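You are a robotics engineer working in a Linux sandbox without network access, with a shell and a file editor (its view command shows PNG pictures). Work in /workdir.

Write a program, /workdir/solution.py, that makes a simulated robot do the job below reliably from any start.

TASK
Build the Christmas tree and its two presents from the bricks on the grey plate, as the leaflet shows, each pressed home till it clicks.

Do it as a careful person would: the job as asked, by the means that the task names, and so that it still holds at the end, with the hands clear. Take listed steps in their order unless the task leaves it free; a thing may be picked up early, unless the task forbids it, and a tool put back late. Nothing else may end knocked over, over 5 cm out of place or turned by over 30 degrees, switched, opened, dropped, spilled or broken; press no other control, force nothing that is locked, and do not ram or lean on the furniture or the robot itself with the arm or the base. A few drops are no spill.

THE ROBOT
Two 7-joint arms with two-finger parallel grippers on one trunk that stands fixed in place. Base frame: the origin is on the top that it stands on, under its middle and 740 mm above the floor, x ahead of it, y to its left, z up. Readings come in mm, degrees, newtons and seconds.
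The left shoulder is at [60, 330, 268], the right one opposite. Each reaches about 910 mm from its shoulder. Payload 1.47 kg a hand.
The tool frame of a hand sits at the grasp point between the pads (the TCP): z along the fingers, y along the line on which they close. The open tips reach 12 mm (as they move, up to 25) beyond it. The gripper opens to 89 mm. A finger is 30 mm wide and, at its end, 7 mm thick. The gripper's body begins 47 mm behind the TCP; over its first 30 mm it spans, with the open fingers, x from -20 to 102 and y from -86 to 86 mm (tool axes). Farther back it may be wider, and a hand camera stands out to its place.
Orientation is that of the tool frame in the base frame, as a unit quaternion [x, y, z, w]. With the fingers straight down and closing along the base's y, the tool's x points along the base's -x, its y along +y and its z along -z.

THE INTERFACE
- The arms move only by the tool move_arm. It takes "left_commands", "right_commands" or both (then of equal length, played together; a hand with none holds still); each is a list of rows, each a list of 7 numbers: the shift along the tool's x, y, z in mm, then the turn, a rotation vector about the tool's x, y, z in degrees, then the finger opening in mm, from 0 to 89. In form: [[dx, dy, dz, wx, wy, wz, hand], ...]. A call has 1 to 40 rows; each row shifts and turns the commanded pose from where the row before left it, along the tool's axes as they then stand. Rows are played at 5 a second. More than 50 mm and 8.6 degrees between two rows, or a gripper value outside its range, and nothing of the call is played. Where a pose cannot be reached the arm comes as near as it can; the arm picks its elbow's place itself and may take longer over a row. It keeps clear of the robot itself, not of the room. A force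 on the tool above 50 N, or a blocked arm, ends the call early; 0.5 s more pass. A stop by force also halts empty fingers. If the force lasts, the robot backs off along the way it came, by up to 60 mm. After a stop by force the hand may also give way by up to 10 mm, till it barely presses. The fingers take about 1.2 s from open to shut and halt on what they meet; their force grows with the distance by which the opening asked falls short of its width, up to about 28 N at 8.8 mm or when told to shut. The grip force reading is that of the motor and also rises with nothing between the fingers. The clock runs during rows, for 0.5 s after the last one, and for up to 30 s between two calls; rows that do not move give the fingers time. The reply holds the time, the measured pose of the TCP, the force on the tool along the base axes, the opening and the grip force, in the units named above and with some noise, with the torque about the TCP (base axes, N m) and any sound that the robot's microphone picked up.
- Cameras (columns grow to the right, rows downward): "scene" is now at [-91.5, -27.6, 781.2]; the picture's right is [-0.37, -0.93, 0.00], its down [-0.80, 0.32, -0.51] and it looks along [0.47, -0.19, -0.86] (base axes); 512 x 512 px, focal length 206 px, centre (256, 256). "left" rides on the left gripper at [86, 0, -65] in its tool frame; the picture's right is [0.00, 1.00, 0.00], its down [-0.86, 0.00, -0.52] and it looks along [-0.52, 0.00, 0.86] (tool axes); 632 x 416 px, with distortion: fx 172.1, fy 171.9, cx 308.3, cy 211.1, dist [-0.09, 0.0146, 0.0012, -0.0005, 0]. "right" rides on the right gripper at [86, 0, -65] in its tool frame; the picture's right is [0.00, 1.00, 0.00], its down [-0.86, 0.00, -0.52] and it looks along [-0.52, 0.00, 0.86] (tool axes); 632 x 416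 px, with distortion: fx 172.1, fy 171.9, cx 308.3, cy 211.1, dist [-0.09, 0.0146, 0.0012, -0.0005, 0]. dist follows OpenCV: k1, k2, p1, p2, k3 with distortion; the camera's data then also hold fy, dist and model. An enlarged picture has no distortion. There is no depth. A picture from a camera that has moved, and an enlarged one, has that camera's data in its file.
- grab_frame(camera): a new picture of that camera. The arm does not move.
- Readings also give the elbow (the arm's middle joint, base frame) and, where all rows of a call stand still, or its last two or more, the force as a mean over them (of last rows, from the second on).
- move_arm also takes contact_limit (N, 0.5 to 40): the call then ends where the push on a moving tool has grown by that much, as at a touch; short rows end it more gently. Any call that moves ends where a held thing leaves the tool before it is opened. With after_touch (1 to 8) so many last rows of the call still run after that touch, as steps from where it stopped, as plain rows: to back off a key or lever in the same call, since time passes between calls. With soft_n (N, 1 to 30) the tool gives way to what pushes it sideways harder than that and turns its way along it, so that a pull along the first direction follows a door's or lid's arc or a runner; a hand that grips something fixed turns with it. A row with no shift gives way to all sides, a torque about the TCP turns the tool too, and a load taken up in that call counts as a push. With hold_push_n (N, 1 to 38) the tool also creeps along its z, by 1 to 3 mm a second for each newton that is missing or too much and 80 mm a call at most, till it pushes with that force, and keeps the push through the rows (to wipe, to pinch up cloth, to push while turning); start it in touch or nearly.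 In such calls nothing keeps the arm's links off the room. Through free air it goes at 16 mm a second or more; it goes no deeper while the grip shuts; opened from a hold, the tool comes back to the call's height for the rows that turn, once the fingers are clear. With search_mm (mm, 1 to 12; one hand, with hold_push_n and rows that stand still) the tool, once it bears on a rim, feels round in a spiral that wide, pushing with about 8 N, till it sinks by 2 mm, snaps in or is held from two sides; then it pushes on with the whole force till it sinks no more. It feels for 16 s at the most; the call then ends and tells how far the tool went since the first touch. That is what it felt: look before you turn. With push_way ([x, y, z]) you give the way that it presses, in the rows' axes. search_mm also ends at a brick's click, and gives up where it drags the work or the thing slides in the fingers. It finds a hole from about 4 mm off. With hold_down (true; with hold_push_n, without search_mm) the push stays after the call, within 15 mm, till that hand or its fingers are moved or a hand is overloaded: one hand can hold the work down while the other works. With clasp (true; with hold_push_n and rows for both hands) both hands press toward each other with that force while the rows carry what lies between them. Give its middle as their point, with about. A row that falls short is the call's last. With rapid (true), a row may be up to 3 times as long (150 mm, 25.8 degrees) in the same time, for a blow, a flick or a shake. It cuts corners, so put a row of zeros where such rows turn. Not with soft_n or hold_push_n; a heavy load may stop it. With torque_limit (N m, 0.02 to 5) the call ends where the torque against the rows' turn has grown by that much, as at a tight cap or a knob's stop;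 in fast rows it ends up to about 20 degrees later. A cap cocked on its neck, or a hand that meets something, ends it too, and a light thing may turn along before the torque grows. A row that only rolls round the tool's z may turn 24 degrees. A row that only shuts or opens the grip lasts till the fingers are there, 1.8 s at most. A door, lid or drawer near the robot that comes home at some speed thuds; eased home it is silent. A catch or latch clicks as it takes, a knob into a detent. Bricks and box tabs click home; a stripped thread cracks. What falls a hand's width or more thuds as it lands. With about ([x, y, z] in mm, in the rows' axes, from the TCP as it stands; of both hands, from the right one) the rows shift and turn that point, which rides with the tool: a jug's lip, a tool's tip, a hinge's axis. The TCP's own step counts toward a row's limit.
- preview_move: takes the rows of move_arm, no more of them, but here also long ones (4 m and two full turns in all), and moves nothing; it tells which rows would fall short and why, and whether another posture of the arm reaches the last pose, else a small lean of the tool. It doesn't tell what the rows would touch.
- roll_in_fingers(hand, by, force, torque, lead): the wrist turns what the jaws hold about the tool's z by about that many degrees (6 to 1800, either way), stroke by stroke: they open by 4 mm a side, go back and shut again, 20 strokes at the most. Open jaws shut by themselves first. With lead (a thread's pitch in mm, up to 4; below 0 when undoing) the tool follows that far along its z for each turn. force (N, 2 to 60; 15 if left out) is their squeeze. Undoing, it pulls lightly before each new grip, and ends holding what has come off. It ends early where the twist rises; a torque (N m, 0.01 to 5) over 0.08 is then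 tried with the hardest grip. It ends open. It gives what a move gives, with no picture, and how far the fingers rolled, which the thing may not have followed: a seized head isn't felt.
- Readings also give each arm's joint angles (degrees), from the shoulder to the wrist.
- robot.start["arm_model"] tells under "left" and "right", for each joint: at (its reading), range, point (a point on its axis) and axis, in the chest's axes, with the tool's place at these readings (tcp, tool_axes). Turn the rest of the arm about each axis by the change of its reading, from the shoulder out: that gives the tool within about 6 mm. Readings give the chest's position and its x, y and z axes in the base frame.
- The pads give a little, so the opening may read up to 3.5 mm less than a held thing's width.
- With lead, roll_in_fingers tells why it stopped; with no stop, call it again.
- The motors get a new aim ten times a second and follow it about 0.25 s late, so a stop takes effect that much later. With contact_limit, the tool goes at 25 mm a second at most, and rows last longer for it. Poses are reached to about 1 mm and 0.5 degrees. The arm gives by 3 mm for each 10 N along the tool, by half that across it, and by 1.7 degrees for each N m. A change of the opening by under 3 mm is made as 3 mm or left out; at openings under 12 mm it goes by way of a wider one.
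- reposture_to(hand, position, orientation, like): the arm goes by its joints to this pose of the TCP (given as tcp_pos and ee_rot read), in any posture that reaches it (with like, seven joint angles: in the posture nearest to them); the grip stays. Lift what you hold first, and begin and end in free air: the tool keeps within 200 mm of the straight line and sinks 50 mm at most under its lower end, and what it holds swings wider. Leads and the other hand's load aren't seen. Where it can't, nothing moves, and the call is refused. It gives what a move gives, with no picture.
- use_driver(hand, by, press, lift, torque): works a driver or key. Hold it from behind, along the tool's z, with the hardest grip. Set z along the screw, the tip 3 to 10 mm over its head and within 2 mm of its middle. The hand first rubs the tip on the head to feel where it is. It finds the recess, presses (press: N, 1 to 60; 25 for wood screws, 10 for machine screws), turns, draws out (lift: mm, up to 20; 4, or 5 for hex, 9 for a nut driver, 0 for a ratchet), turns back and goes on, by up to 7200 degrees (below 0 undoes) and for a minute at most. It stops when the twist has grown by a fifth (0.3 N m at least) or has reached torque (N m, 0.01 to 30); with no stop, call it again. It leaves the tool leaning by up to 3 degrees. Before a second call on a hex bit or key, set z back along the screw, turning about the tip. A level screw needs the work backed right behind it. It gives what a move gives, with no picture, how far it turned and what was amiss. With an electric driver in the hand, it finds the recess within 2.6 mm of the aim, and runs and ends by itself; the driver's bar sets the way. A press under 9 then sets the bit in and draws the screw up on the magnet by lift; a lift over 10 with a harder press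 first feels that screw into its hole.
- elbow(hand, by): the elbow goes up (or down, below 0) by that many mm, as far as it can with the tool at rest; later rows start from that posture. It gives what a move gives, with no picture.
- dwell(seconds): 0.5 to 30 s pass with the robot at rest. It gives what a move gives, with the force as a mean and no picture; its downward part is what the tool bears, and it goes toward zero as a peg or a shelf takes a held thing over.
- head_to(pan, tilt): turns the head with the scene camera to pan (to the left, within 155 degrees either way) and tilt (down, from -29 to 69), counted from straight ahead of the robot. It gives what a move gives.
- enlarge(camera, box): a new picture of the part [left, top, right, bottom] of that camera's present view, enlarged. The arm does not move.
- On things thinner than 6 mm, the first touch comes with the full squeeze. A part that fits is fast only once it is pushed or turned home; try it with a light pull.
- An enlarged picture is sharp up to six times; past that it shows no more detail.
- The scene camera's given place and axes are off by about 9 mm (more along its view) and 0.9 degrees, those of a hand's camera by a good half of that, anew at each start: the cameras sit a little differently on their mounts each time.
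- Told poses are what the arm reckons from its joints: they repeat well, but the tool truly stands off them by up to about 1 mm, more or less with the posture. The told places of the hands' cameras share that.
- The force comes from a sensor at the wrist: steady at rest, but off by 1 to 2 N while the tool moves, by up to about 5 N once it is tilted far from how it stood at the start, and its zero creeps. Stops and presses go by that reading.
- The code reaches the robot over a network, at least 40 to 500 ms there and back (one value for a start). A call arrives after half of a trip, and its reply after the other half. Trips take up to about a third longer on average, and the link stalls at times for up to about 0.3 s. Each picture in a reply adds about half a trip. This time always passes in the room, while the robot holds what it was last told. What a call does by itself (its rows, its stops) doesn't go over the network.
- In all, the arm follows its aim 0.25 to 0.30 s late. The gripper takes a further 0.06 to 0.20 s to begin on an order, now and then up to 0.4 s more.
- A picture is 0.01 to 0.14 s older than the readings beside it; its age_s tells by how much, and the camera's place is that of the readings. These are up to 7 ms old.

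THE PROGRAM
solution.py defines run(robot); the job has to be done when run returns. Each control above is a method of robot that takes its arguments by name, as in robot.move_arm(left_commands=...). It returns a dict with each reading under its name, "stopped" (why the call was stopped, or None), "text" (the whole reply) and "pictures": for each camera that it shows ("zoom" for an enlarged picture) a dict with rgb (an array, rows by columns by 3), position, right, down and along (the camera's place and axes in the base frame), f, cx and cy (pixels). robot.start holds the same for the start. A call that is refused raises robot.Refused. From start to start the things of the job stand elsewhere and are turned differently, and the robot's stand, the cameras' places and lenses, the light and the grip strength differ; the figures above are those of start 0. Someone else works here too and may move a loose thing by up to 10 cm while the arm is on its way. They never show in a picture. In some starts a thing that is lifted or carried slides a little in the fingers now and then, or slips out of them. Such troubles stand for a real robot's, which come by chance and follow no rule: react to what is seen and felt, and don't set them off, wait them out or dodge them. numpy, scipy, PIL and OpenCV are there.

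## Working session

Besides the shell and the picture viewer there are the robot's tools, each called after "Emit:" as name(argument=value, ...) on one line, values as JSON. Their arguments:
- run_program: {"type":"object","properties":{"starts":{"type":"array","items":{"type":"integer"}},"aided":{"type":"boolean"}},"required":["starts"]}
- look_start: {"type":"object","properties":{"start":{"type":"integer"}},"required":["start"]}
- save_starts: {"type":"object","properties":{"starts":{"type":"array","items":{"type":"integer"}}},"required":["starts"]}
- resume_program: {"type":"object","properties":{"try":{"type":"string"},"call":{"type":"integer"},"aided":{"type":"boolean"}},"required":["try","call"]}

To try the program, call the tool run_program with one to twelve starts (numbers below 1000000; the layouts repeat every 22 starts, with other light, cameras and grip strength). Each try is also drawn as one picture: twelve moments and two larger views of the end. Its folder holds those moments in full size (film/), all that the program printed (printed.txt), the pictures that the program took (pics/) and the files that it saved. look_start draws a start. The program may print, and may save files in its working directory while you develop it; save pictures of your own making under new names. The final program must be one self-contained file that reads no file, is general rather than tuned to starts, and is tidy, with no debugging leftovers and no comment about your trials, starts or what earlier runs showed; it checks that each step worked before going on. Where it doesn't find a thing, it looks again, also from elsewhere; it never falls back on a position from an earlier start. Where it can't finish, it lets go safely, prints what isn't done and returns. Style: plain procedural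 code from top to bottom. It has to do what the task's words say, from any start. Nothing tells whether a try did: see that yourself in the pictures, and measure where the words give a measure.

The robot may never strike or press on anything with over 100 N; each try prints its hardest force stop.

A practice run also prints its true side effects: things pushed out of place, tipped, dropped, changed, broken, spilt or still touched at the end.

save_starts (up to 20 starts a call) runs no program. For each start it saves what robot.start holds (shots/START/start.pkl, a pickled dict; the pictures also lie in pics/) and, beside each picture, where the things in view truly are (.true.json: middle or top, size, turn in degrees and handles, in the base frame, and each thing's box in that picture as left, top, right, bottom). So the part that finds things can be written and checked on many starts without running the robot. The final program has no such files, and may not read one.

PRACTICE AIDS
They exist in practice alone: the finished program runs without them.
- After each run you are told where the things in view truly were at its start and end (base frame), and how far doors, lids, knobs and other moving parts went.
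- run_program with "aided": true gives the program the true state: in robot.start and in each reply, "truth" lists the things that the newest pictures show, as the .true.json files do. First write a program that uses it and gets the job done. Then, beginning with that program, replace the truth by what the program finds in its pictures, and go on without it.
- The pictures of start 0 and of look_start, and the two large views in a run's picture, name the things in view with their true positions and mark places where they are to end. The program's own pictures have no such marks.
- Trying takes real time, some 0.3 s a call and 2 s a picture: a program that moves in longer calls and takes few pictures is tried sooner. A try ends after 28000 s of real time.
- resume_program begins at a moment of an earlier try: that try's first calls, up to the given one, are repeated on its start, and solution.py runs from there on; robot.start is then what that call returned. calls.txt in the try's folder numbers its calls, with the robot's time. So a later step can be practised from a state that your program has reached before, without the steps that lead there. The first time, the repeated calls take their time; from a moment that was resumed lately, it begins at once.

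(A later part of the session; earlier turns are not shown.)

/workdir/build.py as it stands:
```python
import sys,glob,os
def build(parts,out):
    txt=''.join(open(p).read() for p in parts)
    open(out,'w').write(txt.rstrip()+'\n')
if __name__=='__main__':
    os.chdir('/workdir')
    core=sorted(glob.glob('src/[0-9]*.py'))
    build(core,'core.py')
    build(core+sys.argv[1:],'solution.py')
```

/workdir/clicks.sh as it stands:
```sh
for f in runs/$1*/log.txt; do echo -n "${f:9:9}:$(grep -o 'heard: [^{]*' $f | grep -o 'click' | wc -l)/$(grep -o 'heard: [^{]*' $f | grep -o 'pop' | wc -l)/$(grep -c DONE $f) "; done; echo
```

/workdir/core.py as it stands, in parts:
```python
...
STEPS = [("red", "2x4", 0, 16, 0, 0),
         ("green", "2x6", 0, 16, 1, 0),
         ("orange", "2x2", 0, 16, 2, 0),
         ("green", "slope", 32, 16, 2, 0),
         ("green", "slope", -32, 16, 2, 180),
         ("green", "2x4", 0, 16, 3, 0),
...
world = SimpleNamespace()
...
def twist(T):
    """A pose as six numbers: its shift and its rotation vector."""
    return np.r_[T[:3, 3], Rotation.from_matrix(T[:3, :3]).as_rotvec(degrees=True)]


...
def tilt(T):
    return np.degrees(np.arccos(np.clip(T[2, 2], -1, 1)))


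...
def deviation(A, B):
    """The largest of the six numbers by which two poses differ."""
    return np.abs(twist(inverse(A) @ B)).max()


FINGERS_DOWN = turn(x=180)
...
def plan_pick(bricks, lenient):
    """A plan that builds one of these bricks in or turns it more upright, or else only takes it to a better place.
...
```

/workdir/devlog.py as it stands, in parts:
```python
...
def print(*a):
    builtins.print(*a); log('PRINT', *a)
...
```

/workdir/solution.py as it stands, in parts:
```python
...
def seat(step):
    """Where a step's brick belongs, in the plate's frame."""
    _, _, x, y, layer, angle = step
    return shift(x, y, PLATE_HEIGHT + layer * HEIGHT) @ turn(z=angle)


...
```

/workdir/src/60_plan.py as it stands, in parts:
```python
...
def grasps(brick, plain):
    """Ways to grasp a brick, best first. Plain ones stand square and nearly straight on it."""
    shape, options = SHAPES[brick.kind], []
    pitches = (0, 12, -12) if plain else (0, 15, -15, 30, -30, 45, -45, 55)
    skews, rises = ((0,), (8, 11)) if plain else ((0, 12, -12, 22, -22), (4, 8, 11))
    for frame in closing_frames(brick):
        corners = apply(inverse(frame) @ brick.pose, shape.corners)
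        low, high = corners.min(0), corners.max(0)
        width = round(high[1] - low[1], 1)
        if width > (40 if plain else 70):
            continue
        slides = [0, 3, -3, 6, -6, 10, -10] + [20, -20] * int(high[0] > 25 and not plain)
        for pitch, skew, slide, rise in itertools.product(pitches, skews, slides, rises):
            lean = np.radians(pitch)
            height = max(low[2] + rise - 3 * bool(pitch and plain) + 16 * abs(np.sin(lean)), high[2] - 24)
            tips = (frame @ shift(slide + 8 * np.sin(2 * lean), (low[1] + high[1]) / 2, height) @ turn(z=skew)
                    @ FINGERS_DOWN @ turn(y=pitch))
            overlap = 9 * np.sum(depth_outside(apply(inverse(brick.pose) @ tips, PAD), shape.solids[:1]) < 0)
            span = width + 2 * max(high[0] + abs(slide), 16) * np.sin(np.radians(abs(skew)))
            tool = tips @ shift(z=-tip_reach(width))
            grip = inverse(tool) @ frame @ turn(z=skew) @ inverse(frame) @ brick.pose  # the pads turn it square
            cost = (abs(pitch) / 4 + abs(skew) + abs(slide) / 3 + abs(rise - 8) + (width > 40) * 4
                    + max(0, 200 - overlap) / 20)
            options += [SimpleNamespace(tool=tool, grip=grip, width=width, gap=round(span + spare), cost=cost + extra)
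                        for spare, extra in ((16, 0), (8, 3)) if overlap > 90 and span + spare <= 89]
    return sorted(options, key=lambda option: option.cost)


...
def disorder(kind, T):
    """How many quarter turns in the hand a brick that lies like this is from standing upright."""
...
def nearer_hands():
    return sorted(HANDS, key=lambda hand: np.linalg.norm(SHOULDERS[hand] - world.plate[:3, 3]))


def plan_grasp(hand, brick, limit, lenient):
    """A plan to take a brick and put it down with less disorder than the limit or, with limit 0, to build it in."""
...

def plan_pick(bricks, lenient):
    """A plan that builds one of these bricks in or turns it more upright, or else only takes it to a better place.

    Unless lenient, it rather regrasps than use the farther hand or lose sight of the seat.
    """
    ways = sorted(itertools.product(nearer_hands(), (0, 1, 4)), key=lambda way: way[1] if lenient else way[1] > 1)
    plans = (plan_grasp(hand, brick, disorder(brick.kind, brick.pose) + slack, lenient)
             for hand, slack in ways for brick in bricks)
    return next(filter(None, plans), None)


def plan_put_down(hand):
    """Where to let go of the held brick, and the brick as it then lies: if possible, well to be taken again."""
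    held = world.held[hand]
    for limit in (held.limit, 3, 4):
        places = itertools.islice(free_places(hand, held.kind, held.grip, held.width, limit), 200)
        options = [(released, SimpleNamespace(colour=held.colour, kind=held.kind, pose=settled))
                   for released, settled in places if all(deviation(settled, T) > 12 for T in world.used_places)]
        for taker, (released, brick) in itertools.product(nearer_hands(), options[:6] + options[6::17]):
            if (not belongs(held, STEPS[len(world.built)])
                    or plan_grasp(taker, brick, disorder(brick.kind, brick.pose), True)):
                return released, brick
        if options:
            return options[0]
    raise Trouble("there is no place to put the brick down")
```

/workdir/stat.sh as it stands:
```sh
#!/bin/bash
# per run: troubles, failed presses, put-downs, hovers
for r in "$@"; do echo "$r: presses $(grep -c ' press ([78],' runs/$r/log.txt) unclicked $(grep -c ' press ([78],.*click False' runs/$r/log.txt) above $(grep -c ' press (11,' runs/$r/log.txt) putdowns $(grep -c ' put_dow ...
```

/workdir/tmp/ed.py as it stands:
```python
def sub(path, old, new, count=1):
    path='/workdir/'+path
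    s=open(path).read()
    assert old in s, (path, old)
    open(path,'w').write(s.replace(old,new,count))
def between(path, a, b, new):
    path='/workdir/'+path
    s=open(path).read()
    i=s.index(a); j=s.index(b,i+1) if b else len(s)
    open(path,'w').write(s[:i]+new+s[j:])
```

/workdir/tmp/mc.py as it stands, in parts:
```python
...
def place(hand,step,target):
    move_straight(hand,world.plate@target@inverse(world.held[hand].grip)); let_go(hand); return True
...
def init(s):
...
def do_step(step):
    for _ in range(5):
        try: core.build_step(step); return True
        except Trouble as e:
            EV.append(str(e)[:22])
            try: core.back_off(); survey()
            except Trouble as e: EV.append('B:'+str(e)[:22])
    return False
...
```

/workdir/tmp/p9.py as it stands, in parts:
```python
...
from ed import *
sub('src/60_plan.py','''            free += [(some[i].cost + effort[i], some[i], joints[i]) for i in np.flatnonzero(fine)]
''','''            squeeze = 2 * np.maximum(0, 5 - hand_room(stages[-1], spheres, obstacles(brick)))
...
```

View /workdir/tmp/a.png

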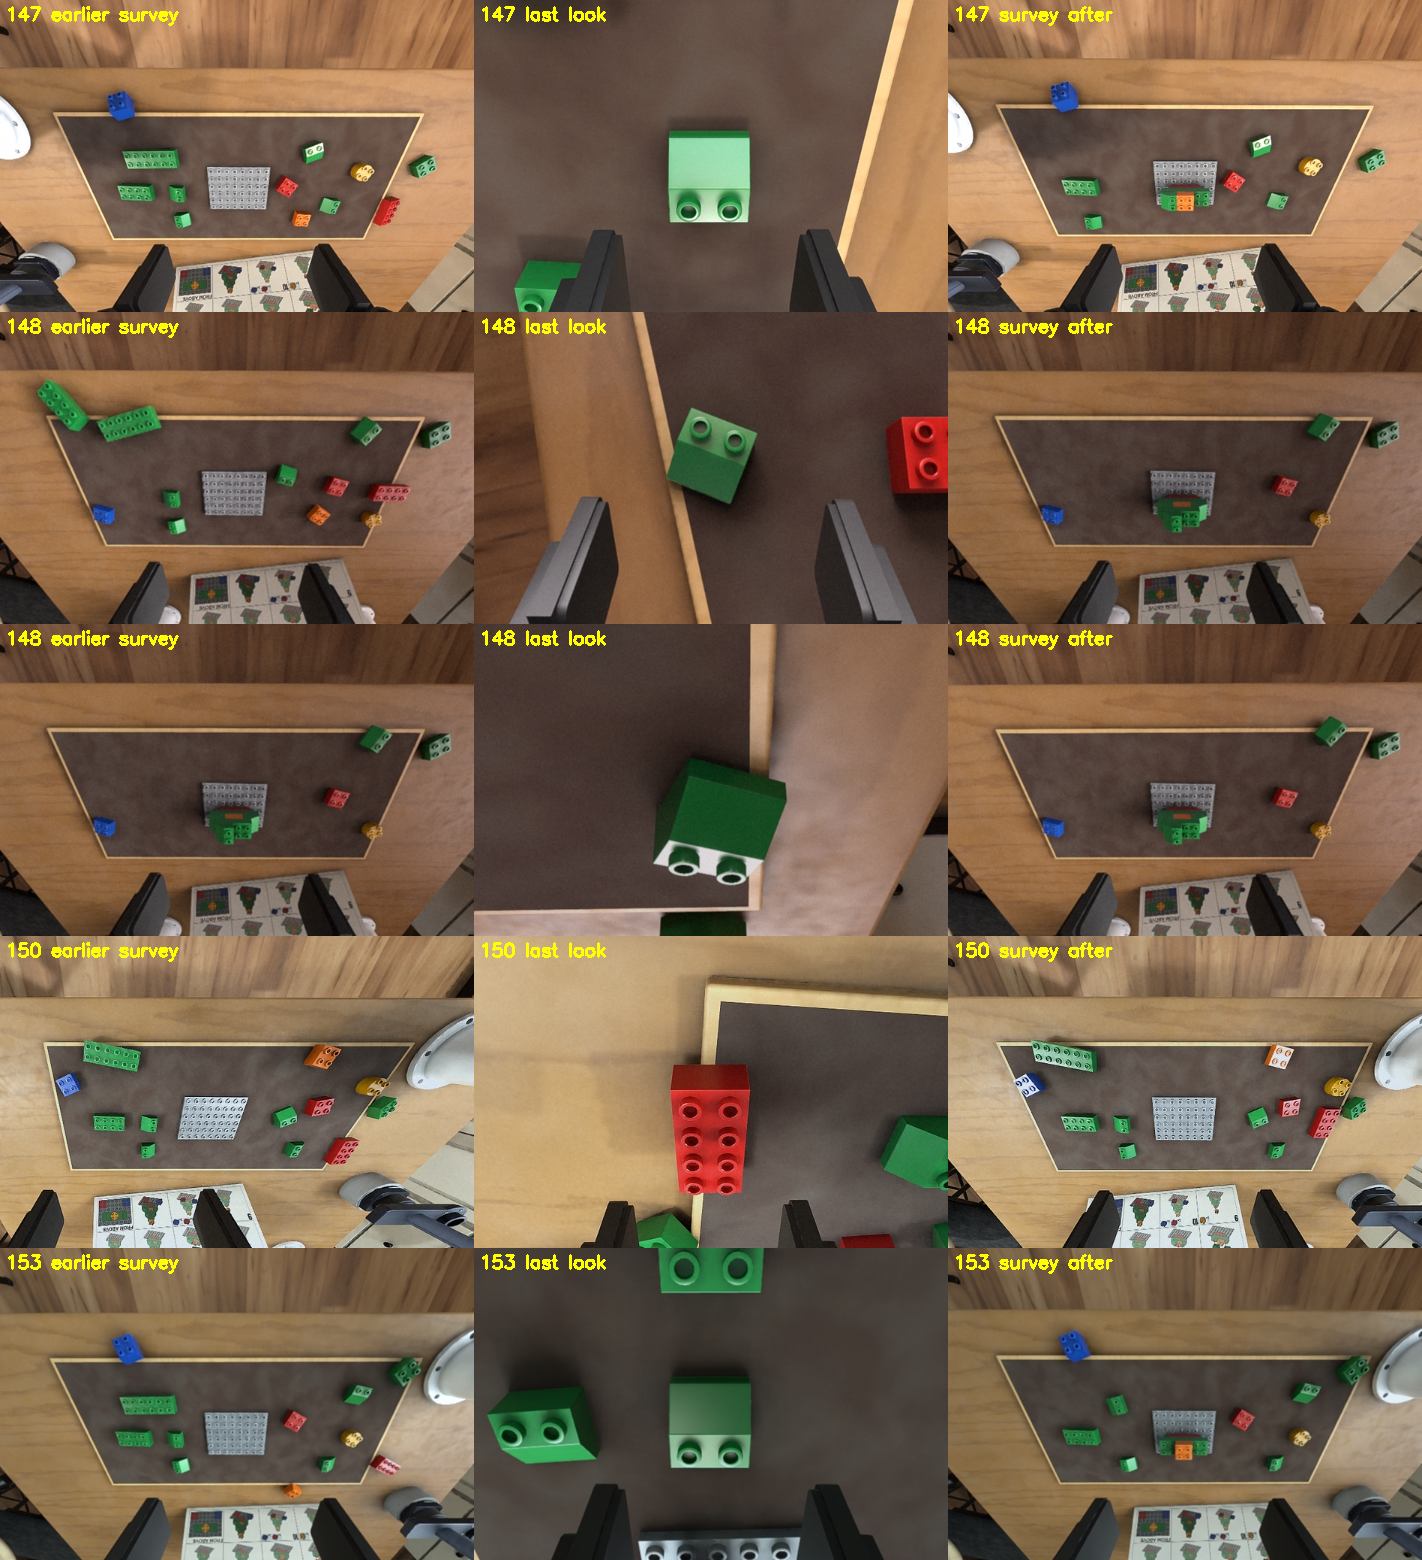

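```bash
cd /workdir && cat > tmp/sk.py <<'E'
import sys; sys.path.insert(0,'/workdir/tmp')
import mc
from mc import *
np.set_printoptions(precision=1, suppress=True, linewidth=220)
_p=core.pick
def pk(plan):
    skew=deviation(plan.grasp.tool@plan.grasp.grip,plan.brick.pose)
    if skew>3:
        alt=core.plan_pick([plan.brick],True)
        print(L,len(world.built),plan.hand,plan.brick.kind,twist(plan.brick.pose)[:3],'skew',round(skew),'tilt',round(tilt(plan.grasp.tool@FINGERS_DOWN)),'| lenient:',alt.hand,'skew',round(deviation(alt.grasp.tool@alt.grasp.grip,alt.brick.pose)),flush=True)
    _p(plan)
core.pick=pk
for L in map(int,sys.argv[1:]):
    init(L)
    for step in STEPS: do_step(step)
E
(OMP_NUM_THREADS=1 timeout 560 python3 tmp/sk.py 0 1 2 3 4 5 6 7 8 9 10 > tmp/m1.txt 2>&1 & OMP_NUM_THREADS=1 timeout 560 python3 tmp/sk.py 16 11 12 13 14 15 17 18 19 20 21 > tmp/m2.txt 2>&1; wait); cat tmp/m1.txt tmp/m2.txt | cut -c1-200; grep -c . /dev/null; grep -H 'PRINT Trouble' runs/03[3-7]*/log.txt | grep -c 'did not close'; for r in runs/03[3-7]*; do n=${r##*start}; [ $((n % 22)) = 16 ] && { echo $r; grep PRINT $r/log.txt; }; done
```

```text
8 0 left 2x4 [903.  224.    0.3] skew 12 tilt 45 | lenient: left skew 12
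16 7 left slope [ 625.  -147.    10.3] skew 22 tilt 30 | lenient: right skew 0
0
10
runs/033_start104
 283.7 #236 PRINT Trouble with the green slope brick: the fingers did not close on the brick.
 384.9 #303 PRINT Trouble with the green 2x2 brick: the fingers met something beside the brick.
runs/036_start126
 307.3 #210 PRINT Trouble with the green slope brick: lifting the brick failed: stopped in row 3 (left hand): the held thing left the tool; the commanded pose is now the measured one.
```

```bash
cd /workdir && cp solution.py tmp/solution_038.py && cat > tmp/p10.py <<'E'
import sys; sys.path.insert(0,'/workdir/tmp')
from ed import *
sub('src/60_plan.py','''            options += [SimpleNamespace(tool=tool, grip=grip, width=width, gap=round(span + spare), cost=cost + extra)
                        for spare, extra in ((16, 0), (8, 3)) if overlap > 90 and span + spare <= 89]
''','''            options += [SimpleNamespace(tool=tool, grip=grip, width=width, skew=skew, gap=round(span + spare),
                                        cost=cost + extra)
                        for spare, extra in ((16, 0), (8, 3)) if overlap > 90 and span + spare <= 89]
''')
between('src/60_plan.py','def plan_pick','def plan_put_down','''def plan_pick(bricks, lenient):
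    """A plan that builds one of these bricks in or turns it more upright, or else only takes it to a better place.

    Unless lenient, it rather regrasps than use the farther hand or lose sight of the seat. A skewed grasp may jam
    on the brick's corners, so it is the last choice.
    """
    ways = sorted(itertools.product(nearer_hands(), (0, 1, 4)), key=lambda way: way[1] if lenient else way[1] > 1)
    skewed = None
    for (hand, slack), brick in itertools.product(ways, bricks):
        plan = plan_grasp(hand, brick, disorder(brick.kind, brick.pose) + slack, lenient)
        if plan and not plan.grasp.skew:
            return plan
        skewed = skewed or plan
    return skewed


''')
E
python3 tmp/p10.py && python3 build.py && python3 tmp/lint.py && (OMP_NUM_THREADS=1 timeout 560 python3 tmp/mc.py plain 16 8 14 > tmp/m1.txt 2>&1 & OMP_NUM_THREADS=1 timeout 560 python3 tmp/mc.py plain 13 20 2 > tmp/m2.txt 2>&1; wait); cat tmp/m1.txt tmp/m2.txt | cut -c1-200; sed -n '60,100p' tmp/mc.py; python3 build.py devlog.py
```

```text
1654 lines; longest 120
unused ['run'] dups []
[]
blank runs 0 trailing ws 0
16 25s l | l | l | l | l | l | l | r | l,l | l | l | l
8 68s l,l | l | l | l | l | l,l | l | l | l | l | l | l,l
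14 30s l,l | l | l | l | l | l | l | l | l | l,l | l | l
13 42s l | l | l | l | l | l | l | l | l,l | l,l | l | l,l
20 48s l,l | l | l | l | l | l,l | l | l | l,l | l | l | l
2 38s l | l | l | l | l | l | l | l | l,l | l,l | l | l,l
            init(s); t=time.time(); out=[]
            for step in STEPS:
                EV.clear(); ok=do_step(step); out.append(','.join(EV))
                if not ok: out.append('FAILED'); break
            print(s,f'{time.time()-t:.0f}s',' | '.join(out).replace('0>1',''),flush=True)
    else:
        for seed in range(int(sys.argv[2]),int(sys.argv[3])):
            rng=np.random.default_rng(seed); s=rng.integers(22); k=rng.integers(12); init(s)
            for step in STEPS[:k]:
                world.loose.remove(next(b for b in world.loose if belongs(b,step))) if 0 else None
                b=next(b for b in world.loose if belongs(b,step)); world.loose=[o for o in world.loose if o is not b]; world.built.append(step)
            step=STEPS[k]; b=[b for b in world.loose if belongs(b,step)]
            world.loose=[o for o in world.loose if not any(o is x for x in b[1:])]; b=b[0]
            core.missing_bricks=lambda: []
            scatter(b,rng); rel=(inverse(world.plate)@b.pose); p0=middle(b.pose); EV.clear(); t=time.time(); LIE=b.pose[2,:3].round(1); ok=(sys.argv[-1]=="dry") or do_step(step)
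            print(seed,'L',s,'step',k,step[1],p0.round(),LIE,middle(rel)[:2].round(),f'{time.time()-t:.0f}s','ok' if ok else 'FAILED',','.join(EV)[:150],flush=True)
```

Emit:
run_program(starts=[170,192,214,162,168])

```text
start 170: the program ran to its end; ended at 551 s after 402 calls; force stops 0; side effects: none; picture: runs/039_start170/film.png
truly, at the start (base frame, mm): grey base plate middle [506.0, 82.0, 15.0], turned 90.0 degrees; red two-by-four brick middle [514.0, -237.0, 22.0], turned -91.0 degrees; green two-by-six brick middle [634.0, 261.0, 22.0], turned 103.0 degrees; orange two-by-two brick middle [461.0, -105.0, 22.0], turned -30.0 degrees; green two-by-two sloped brick middle [548.0, -22.0, 22.0], turned -16.0 degrees; green two-by-two sloped brick middle [625.0, -147.0, 22.0], turned 55.0 degrees; green two-by-four brick middle [660.0, 364.0, 19.0], turned -142.0 degrees; green two-by-two sloped brick middle [498.0, 215.0, 22.0], turned 87.0 degrees; green two-by-two sloped brick middle [431.0, 213.0, 22.0], turned -88.0 degrees; green two-by-two brick middle [619.0, -282.0, 12.0], turned -146.0 degrees; yellow round brick middle [453.0, -225.0, 22.0], turned 27.0 degrees; blue two-by-two brick middle [460.0, 371.0, 22.0], turned -109.0 degrees; red two-by-two brick middle [527.0, -124.0, 22.0], turned -103.0 degrees; brick board middle [505.0, 80.0, 5.0], turned 90.0 degrees; brick tree leaflet middle [194.0, -17.0, 133.0], turned 99.0 degrees
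truly, at the end (base frame, mm): grey base plate middle [508.0, 83.0, 15.0], turned 89.0 degrees; red two-by-four brick middle [492.0, 83.0, 28.0], turned -91.0 degrees; green two-by-six brick middle [492.0, 83.0, 47.0], turned 89.0 degrees; orange two-by-two brick middle [492.0, 83.0, 67.0], turned -1.0 degrees; green two-by-two sloped brick middle [493.0, 115.0, 67.0], turned 89.0 degrees; green two-by-two sloped brick middle [492.0, 67.0, 105.0], turned -91.0 degrees; green two-by-four brick middle [492.0, 83.0, 86.0], turned -91.0 degrees; green two-by-two sloped brick middle [492.0, 51.0, 67.0], turned -91.0 degrees; green two-by-two sloped brick middle [492.0, 99.0, 105.0], turned 89.0 degrees; green two-by-two brick middle [492.0, 83.0, 124.0], turned 179.0 degrees; yellow round brick middle [492.0, 83.0, 143.0], turned 89.0 degrees; blue two-by-two brick middle [540.0, 34.0, 28.0], turned 179.0 degrees; red two-by-two brick middle [541.0, 130.0, 28.0], turned -91.0 degrees
Trouble with the green slope brick: lifting the brick failed: stopped in row 3 (right hand): the held thing left the tool; the commanded pose is now the measured one.

start 192: the program ran to its end; ended at 520 s after 382 calls; force stops 0; side effects: none; picture: runs/039_start192/film.png
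truly, at the start (base frame, mm): grey base plate middle [506.0, 82.0, 15.0], turned 90.0 degrees; red two-by-four brick middle [514.0, -237.0, 22.0], turned -91.0 degrees; green two-by-six brick middle [634.0, 261.0, 22.0], turned 103.0 degrees; orange two-by-two brick middle [461.0, -105.0, 22.0], turned -30.0 degrees; green two-by-two sloped brick middle [548.0, -22.0, 22.0], turned -16.0 degrees; green two-by-two sloped brick middle [625.0, -147.0, 22.0], turned 55.0 degrees; green two-by-four brick middle [660.0, 364.0, 19.0], turned -142.0 degrees; green two-by-two sloped brick middle [498.0, 215.0, 22.0], turned 87.0 degrees; green two-by-two sloped brick middle [431.0, 213.0, 22.0], turned -88.0 degrees; green two-by-two brick middle [619.0, -282.0, 12.0], turned -146.0 degrees; yellow round brick middle [453.0, -225.0, 22.0], turned 27.0 degrees; blue two-by-two brick middle [460.0, 371.0, 22.0], turned -109.0 degrees; red two-by-two brick middle [527.0, -124.0, 22.0], turned -103.0 degrees; brick board middle [505.0, 80.0, 5.0], turned 90.0 degrees; brick tree leaflet middle [194.0, -17.0, 133.0], turned 99.0 degrees
truly, at the end (base frame, mm): grey base plate middle [509.0, 79.0, 15.0], turned 90.0 degrees; red two-by-four brick middle [493.0, 79.0, 28.0], turned -90.0 degrees; green two-by-six brick middle [493.0, 79.0, 47.0], turned 90.0 degrees; orange two-by-two brick middle [494.0, 79.0, 67.0], turned 0.0 degrees; green two-by-two sloped brick middle [493.0, 111.0, 67.0], turned 91.0 degrees; green two-by-two sloped brick middle [494.0, 63.0, 105.0], turned -90.0 degrees; green two-by-four brick middle [494.0, 79.0, 86.0], turned -90.0 degrees; green two-by-two sloped brick middle [494.0, 47.0, 67.0], turned -90.0 degrees; green two-by-two sloped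 brick middle [494.0, 95.0, 105.0], turned 90.0 degrees; green two-by-two brick middle [494.0, 79.0, 124.0], turned -180.0 degrees; yellow round brick middle [494.0, 79.0, 143.0], turned 90.0 degrees; blue two-by-two brick middle [542.0, 31.0, 28.0], turned 0.0 degrees; red two-by-two brick middle [541.0, 127.0, 28.0], turned 91.0 degrees
Trouble with the red 2x2 brick: the fingers did not close on the brick.

start 214: the program ran to its end; ended at 633 s after 371 calls; force stops 0; side effects: none; picture: runs/039_start214/film.png
truly, at the start (base frame, mm): grey base plate middle [506.0, 82.0, 15.0], turned 90.0 degrees; red two-by-four brick middle [514.0, -237.0, 22.0], turned -91.0 degrees; green two-by-six brick middle [634.0, 261.0, 22.0], turned 103.0 degrees; orange two-by-two brick middle [461.0, -105.0, 22.0], turned -30.0 degrees; green two-by-two sloped brick middle [548.0, -22.0, 22.0], turned -16.0 degrees; green two-by-two sloped brick middle [625.0, -147.0, 22.0], turned 55.0 degrees; green two-by-four brick middle [660.0, 364.0, 19.0], turned -142.0 degrees; green two-by-two sloped brick middle [498.0, 215.0, 22.0], turned 87.0 degrees; green two-by-two sloped brick middle [431.0, 213.0, 22.0], turned -88.0 degrees; green two-by-two brick middle [619.0, -282.0, 12.0], turned -146.0 degrees; yellow round brick middle [453.0, -225.0, 22.0], turned 27.0 degrees; blue two-by-two brick middle [460.0, 371.0, 22.0], turned -109.0 degrees; red two-by-two brick middle [527.0, -124.0, 22.0], turned -103.0 degrees; brick tree leaflet middle [194.0, -17.0, 133.0], turned 99.0 degrees; brick board middle [505.0, 80.0, 5.0], turned 90.0 degrees
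truly, at the end (base frame, mm): grey base plate middle [508.0, 81.0, 15.0], turned 89.0 degrees; red two-by-four brick middle [492.0, 81.0, 28.0], turned -91.0 degrees; green two-by-six brick middle [493.0, 81.0, 47.0], turned 89.0 degrees; orange two-by-two brick middle [493.0, 81.0, 67.0], turned -1.0 degrees; green two-by-two sloped brick middle [493.0, 113.0, 67.0], turned 89.0 degrees; green two-by-two sloped brick middle [493.0, 65.0, 105.0], turned -91.0 degrees; green two-by-four brick middle [493.0, 81.0, 86.0], turned -91.0 degrees; green two-by-two sloped brick middle [492.0, 49.0, 67.0], turned -91.0 degrees; green two-by-two sloped brick middle [493.0, 97.0, 105.0], turned 89.0 degrees; green two-by-two brick middle [493.0, 81.0, 124.0], turned -91.0 degrees; yellow round brick middle [493.0, 81.0, 143.0], turned 89.0 degrees; blue two-by-two brick middle [539.0, 32.0, 28.0], turned 179.0 degrees; red two-by-two brick middle [541.0, 128.0, 28.0], turned -91.0 degrees

start 162: the program ran to its end; ended at 508 s after 374 calls; force stops 0; side effects: none; picture: runs/039_start162/film.png
truly, at the start (base frame, mm): grey base plate middle [516.0, 204.0, 15.0], turned 180.0 degrees; red two-by-four brick middle [903.0, 224.0, 12.0], turned -140.0 degrees; green two-by-six brick middle [334.0, 322.0, 22.0], turned 4.0 degrees; orange two-by-two brick middle [667.0, 47.0, 18.0], turned -129.0 degrees; green two-by-two sloped brick middle [622.0, 287.0, 22.0], turned 43.0 degrees; green two-by-two sloped brick middle [733.0, 131.0, 22.0], turned 2.0 degrees; green two-by-four brick middle [239.0, 365.0, 16.0], turned -5.0 degrees; green two-by-two sloped brick middle [383.0, 196.0, 22.0], turned 177.0 degrees; green two-by-two sloped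 brick middle [386.0, 129.0, 22.0], turned 2.0 degrees; green two-by-two brick middle [771.0, 291.0, 22.0], turned -102.0 degrees; yellow round brick middle [798.0, 167.0, 22.0], turned -58.0 degrees; blue two-by-two brick middle [235.0, 300.0, 22.0], turned -38.0 degrees; red two-by-two brick middle [710.0, 271.0, 22.0], turned 32.0 degrees; brick tree leaflet middle [483.0, -103.0, 133.0], turned -179.0 degrees; brick board middle [518.0, 203.0, 5.0], turned 180.0 degrees
truly, at the end (base frame, mm): grey base plate middle [518.0, 204.0, 15.0], turned 179.0 degrees; red two-by-four brick middle [517.0, 188.0, 28.0], turned 179.0 degrees; green two-by-six brick middle [517.0, 188.0, 47.0], turned -1.0 degrees; orange two-by-two brick middle [517.0, 188.0, 67.0], turned -91.0 degrees; green two-by-two sloped brick middle [549.0, 187.0, 67.0], turned -1.0 degrees; green two-by-two sloped brick middle [534.0, 188.0, 105.0], turned -1.0 degrees; green two-by-four brick middle [518.0, 188.0, 86.0], turned -1.0 degrees; green two-by-two sloped brick middle [486.0, 188.0, 67.0], turned 179.0 degrees; green two-by-two sloped brick middle [502.0, 188.0, 105.0], turned 179.0 degrees; green two-by-two brick middle [518.0, 188.0, 124.0], turned -91.0 degrees; yellow round brick middle [518.0, 188.0, 143.0], turned -91.0 degrees; blue two-by-two brick middle [566.0, 235.0, 28.0], turned -1.0 degrees; red two-by-two brick middle [470.0, 236.0, 28.0], turned 89.0 degrees

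start 168: the program ran to its end; ended at 487 s after 379 calls; force stops 0; side effects: none; picture: runs/039_start168/film.png
truly, at the start (base frame, mm): grey base plate middle [506.0, 82.0, 15.0], turned 90.0 degrees; red two-by-four brick middle [566.0, -290.0, 12.0], turned -75.0 degrees; green two-by-six brick middle [661.0, 309.0, 19.0], turned 66.0 degrees; orange two-by-two brick middle [467.0, -69.0, 22.0], turned -119.0 degrees; green two-by-two sloped brick middle [588.0, -57.0, 22.0], turned 64.0 degrees; green two-by-two sloped brick middle [632.0, -146.0, 22.0], turned -46.0 degrees; green two-by-four brick middle [445.0, 367.0, 22.0], turned 178.0 degrees; green two-by-two sloped brick middle [498.0, 215.0, 22.0], turned 87.0 degrees; green two-by-two sloped brick middle [431.0, 213.0, 22.0], turned -88.0 degrees; green two-by-two brick middle [472.0, -206.0, 22.0], turned -1.0 degrees; yellow round brick middle [504.0, -291.0, 12.0], turned -14.0 degrees; blue two-by-two brick middle [572.0, 349.0, 22.0], turned -87.0 degrees; red two-by-two brick middle [531.0, -14.0, 22.0], turned 94.0 degrees; brick tree leaflet middle [182.0, -13.0, 133.0], turned 91.0 degrees; brick board middle [505.0, 80.0, 5.0], turned 90.0 degrees
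truly, at the end (base frame, mm): grey base plate middle [506.0, 82.0, 15.0], turned 90.0 degrees; red two-by-four brick middle [490.0, 82.0, 28.0], turned -90.0 degrees; green two-by-six brick middle [490.0, 82.0, 47.0], turned 90.0 degrees; orange two-by-two brick middle [490.0, 82.0, 67.0], turned -90.0 degrees; green two-by-two sloped brick middle [490.0, 98.0, 105.0], turned 90.0 degrees; green two-by-two sloped brick middle [490.0, 66.0, 105.0], turned -91.0 degrees; green two-by-four brick middle [490.0, 82.0, 86.0], turned 90.0 degrees; green two-by-two sloped brick middle [490.0, 114.0, 67.0], turned 90.0 degrees; green two-by-two sloped brick middle [490.0, 50.0, 67.0], turned -90.0 degrees; green two-by-two brick middle [490.0, 82.0, 124.0], turned 0.0 degrees; yellow round brick middle [490.0, 82.0, 143.0], turned 0.0 degrees; blue two-by-two brick middle [537.0, 34.0, 28.0], turned -90.0 degrees; red two-by-two brick middle [538.0, 130.0, 28.0], turned 179.0 degrees
```

```bash
cd /workdir && ./stat.sh $(ls runs | grep ^039); sh clicks.sh 039; grep -n -B12 -A22 'PRINT Trouble' runs/039_start170/log.txt | grep -vE 'find_again|identify' | cut -c1-210; grep -h 'plan_pick.*right' runs/039_start{192,214}/log.txt | cut -c1-200
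```

```text
039_start162: presses 14 unclicked 2 above 0 putdowns 2 hover 0 calib 1 done 12 end 503.1
039_start168: presses 15 unclicked 3 above 0 putdowns 1 hover 0 calib 1 done 12 end 483.2
039_start170: presses 14 unclicked 2 above 0 putdowns 1 hover 1 calib 2 done 12 end 545.8
 316.6 #235 move_arm {} stopped: stopped in row 3 (right hand): the held thing left the tool; the commanded pose is now the measured one heard: None {} [[0.2, 0.2, 0.0]]
 318.1 #235 PRINT Trouble with the green slope brick: lifting the brick failed: stopped in row 3 (right hand): the held thing left the tool; the commanded pose is now the
039_start192: presses 13 unclicked 1 above 0 putdowns 1 hover 0 calib 2 done 12 end 515.5
 422.5 #308 PRINT Trouble with the red 2x2 brick: the fingers did not close on the brick.
039_start214: presses 15 unclicked 3 above 0 putdowns 0 hover 0 calib 2 done 12 end 628.7
start162/:12/0/12 start168/:12/0/12 start170/:12/0/12 start192/:12/0/12 start214/:12/0/12 
139- 284.3 #219 locate_build [506.1  82.3   9.9  89.4   0.2] 0.84 (0.8s)
140- 284.3 #219 height_over_seat 0.08013960895524626 [0.81, 0.4] (0.0s)
141- 284.3 #219 build_step DONE ('green', 'slope') (2.7s)
142- 284.3 #219 plan_pick lim 1 right green slope [ 625.1 -146.1   10.4   55.     0.2] grip [-3.   -0.   32.65  0.    0.   -0.  ] gap 47 cost 1.0 q [ 18.  32.  -0.  94.  -0.  54. -37.] (3.4s)
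143- 293.8 #222 search_build [504.8  88.3  10.4  89.2   0.6] 0.82 (0.4s)
144- 297.2 #224 search_build [501.4  78.8  10.2  89.1   0.2] 0.82 (0.4s)
145- 300.6 #226 search_build [505.6  82.2   9.9  89.1   0.2] 0.89 (0.6s)
146- 305.3 #228 search_build [506.4  82.1  10.   89.3   0.3] 0.85 (0.5s)
147- 305.3 #228 calibrate right [ 1.22 -5.8  -1.15 -0.13  0.42  0.07] [506.1  82.   10.   89.2   0.1] (2.2s)
148- 310.2 #231 plan_pick lim 1 right green slope [ 625.5 -147.    10.2   54.6    0.5] grip [-3.    0.   32.65  0.    0.   -0.  ] gap 47 cost 1.0 q [ 18.  32.  -0.  94.  -0.  55. -36.] (2.4s)
149- 316.6 #235     move_arm {} stopped: stopped in row 3 (right hand): the held thing left the tool; the commanded pose is now the measured one heard: None {} [[0.2, 0.2, 0.0]]
150- 318.1 #235 build_step TROUBLE lifting the brick failed: stopped in row 3 (right hand): the held thing left the tool; the commanded pose is now the measured one
151: 318.1 #235 PRINT Trouble with the green slope brick: lifting the brick failed: stopped in row 3 (right hand): the held thing left the tool; the commanded pose is now the measured one.
154- 324.7 #242 search_build [504.2  83.1  10.2  89.3   0.5] 0.79 (3.4s)
160- 324.7 #249 survey 5 missing {} (6.2s)
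161- 324.7 #249 plan_pick lim 1 right green slope [ 624.  -144.4    9.    55.2    0.4] grip [-3.   -0.   32.65 -0.    0.    0.  ] gap 47 cost 1.0 q [ 18.  32.   0.  94.   0.  54. -37.] (3.4s)
162- 342.4 #254 plan_pick lim 1 right green slope [ 626.  -146.6   10.2   54.8    0.6] grip [-3.    0.   32.65 -0.    0.   -0.  ] gap 47 cost 1.0 q [ 18.  32.  -0.  93.  -0.  55. -37.] (3.1s)
163- 351.1 #259 look_at_held [-3.38  0.04 32.78  0.02  0.22 -0.14] 0.85 gap 31.5 (0.0s)
164- 355.4 #261 search_build [506.2  81.8   9.6  89.2   0. ] 0.84 (0.6s)
165- 355.4 #261 locate_build [506.2  81.8   9.6  89.2   0. ] 0.84 (0.8s)
166- 355.4 #262 sight off [ 0.06 -0.91 36.47 -0.41 -0.05  0.39] m [0.81, 0.84] grip [-2.89  0.04 32.32  0.02  0.43 -0.16] plate [506.2  81.7   9.4  89.1   0. ] (0.1s)
167- 357.4 #264 sight off [ 1.91 -0.17 35.71  0.12  0.1  -0.27] m [0.82, 0.85] grip [-2.77  0.04 32.24  0.01  0.44 -0.17] plate [505.7  81.9   9.5  89.3   0. ] (0.1s)
168- 359.4 #266 sight off [ 2.28 -0.16  6.69  0.07  0.35  0.1 ] m [0.8, 0.89] grip [-2.74  0.03 32.2   0.    0.23 -0.07] plate [505.8  82.1   9.8  89.3   0. ] (0.1s)
169- 364.8 #270     move_arm {'hold_push_n': 14.5} stopped: None heard: click {} [[-0.4, -0.5, 14.7]]
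170- 367.9 #271 press (7, 14.5, 20.5) click True grip force 27.9 (0.0s)
171- 367.9 #272 sight off [-0.25 -0.12  0.16  0.11  0.09  0.2 ] m [0.8, 0.89] grip [-2.91  0.03 32.32  0.    0.33 -0.06] plate [506.2  82.5   9.5  89.2   0.1] (0.1s)
172- 367.9 #272 press_held True (0.3s)
173- 370.4 #275 search_build [505.9  81.8   9.   89.2   0.1] 0.84 (0.5s)
 264.6 #203 plan_pick lim 1 right green slope [ 625.5 -145.8    9.6   55.     0.5] grip [-3.   -0.   32.65 -0.   -0.    0.  ] gap 47 cost 1.0 q [ 18.  32.  -0.  94.  -0.  54. -36.] (3.6s)
 291.0 #215 plan_pick lim 1 right green slope [ 625.7 -147.1   10.    55.     0.1] grip [-3.   -0.   32.65  0.    0.    0.  ] gap 47 cost 1.0 q [ 18.  32.   0.  95.   0.  54. -37.] (2.4s)
 389.5 #225 plan_pick lim 1 right green slope [ 622.1 -148.9   11.3   54.1    0.7] grip [-3.    0.   32.65  0.    0.   -0.  ] gap 47 cost 1.0 q [ 18.  31.  -0.  95.  -1.  54. -35.] (2.4s)
 417.0 #237 plan_pick lim 1 right green slope [ 625.1 -147.1   10.1   54.1    0.2] grip [-3.   -0.   32.65  0.    0.   -0.  ] gap 47 cost 1.0 q [ 18.  32.  -0.  94.  -0.  54. -36.] (3.2s)
 452.4 #259 plan_pick lim 1 right green 2x2 [ 614.4 -284.8    1.1   32.7    0.6] grip [ -3.     0.    32.65   0.     0.   -90.  ] gap 47 cost 1.0 q [  5.  26.  -0. 106.  -1.  49.  62.] (4.9s)
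 462.3 #262 plan_pick lim 1 right green 2x2 [ 618.5 -281.8   -0.7   33.1    1.1] grip [ -6.     0.    32.65   0.     0.   -90.  ] gap 47 cost 2.0 q [  4.  27.   0. 104.   1.  49.  60.] (4.2s)
```

```bash
cd /workdir && python3 build.py && python3 tmp/lint.py && md5sum solution.py && ls runs | grep -E 'start(158|159|160|161|163|164|165|166|167|169|184|236)$'; echo checked
```

```text
1654 lines; longest 120
unused ['run'] dups []
[]
blank runs 0 trailing ws 0
ca5914d7917fbb73e7773a2b9b69cb0f  solution.py
checked
```

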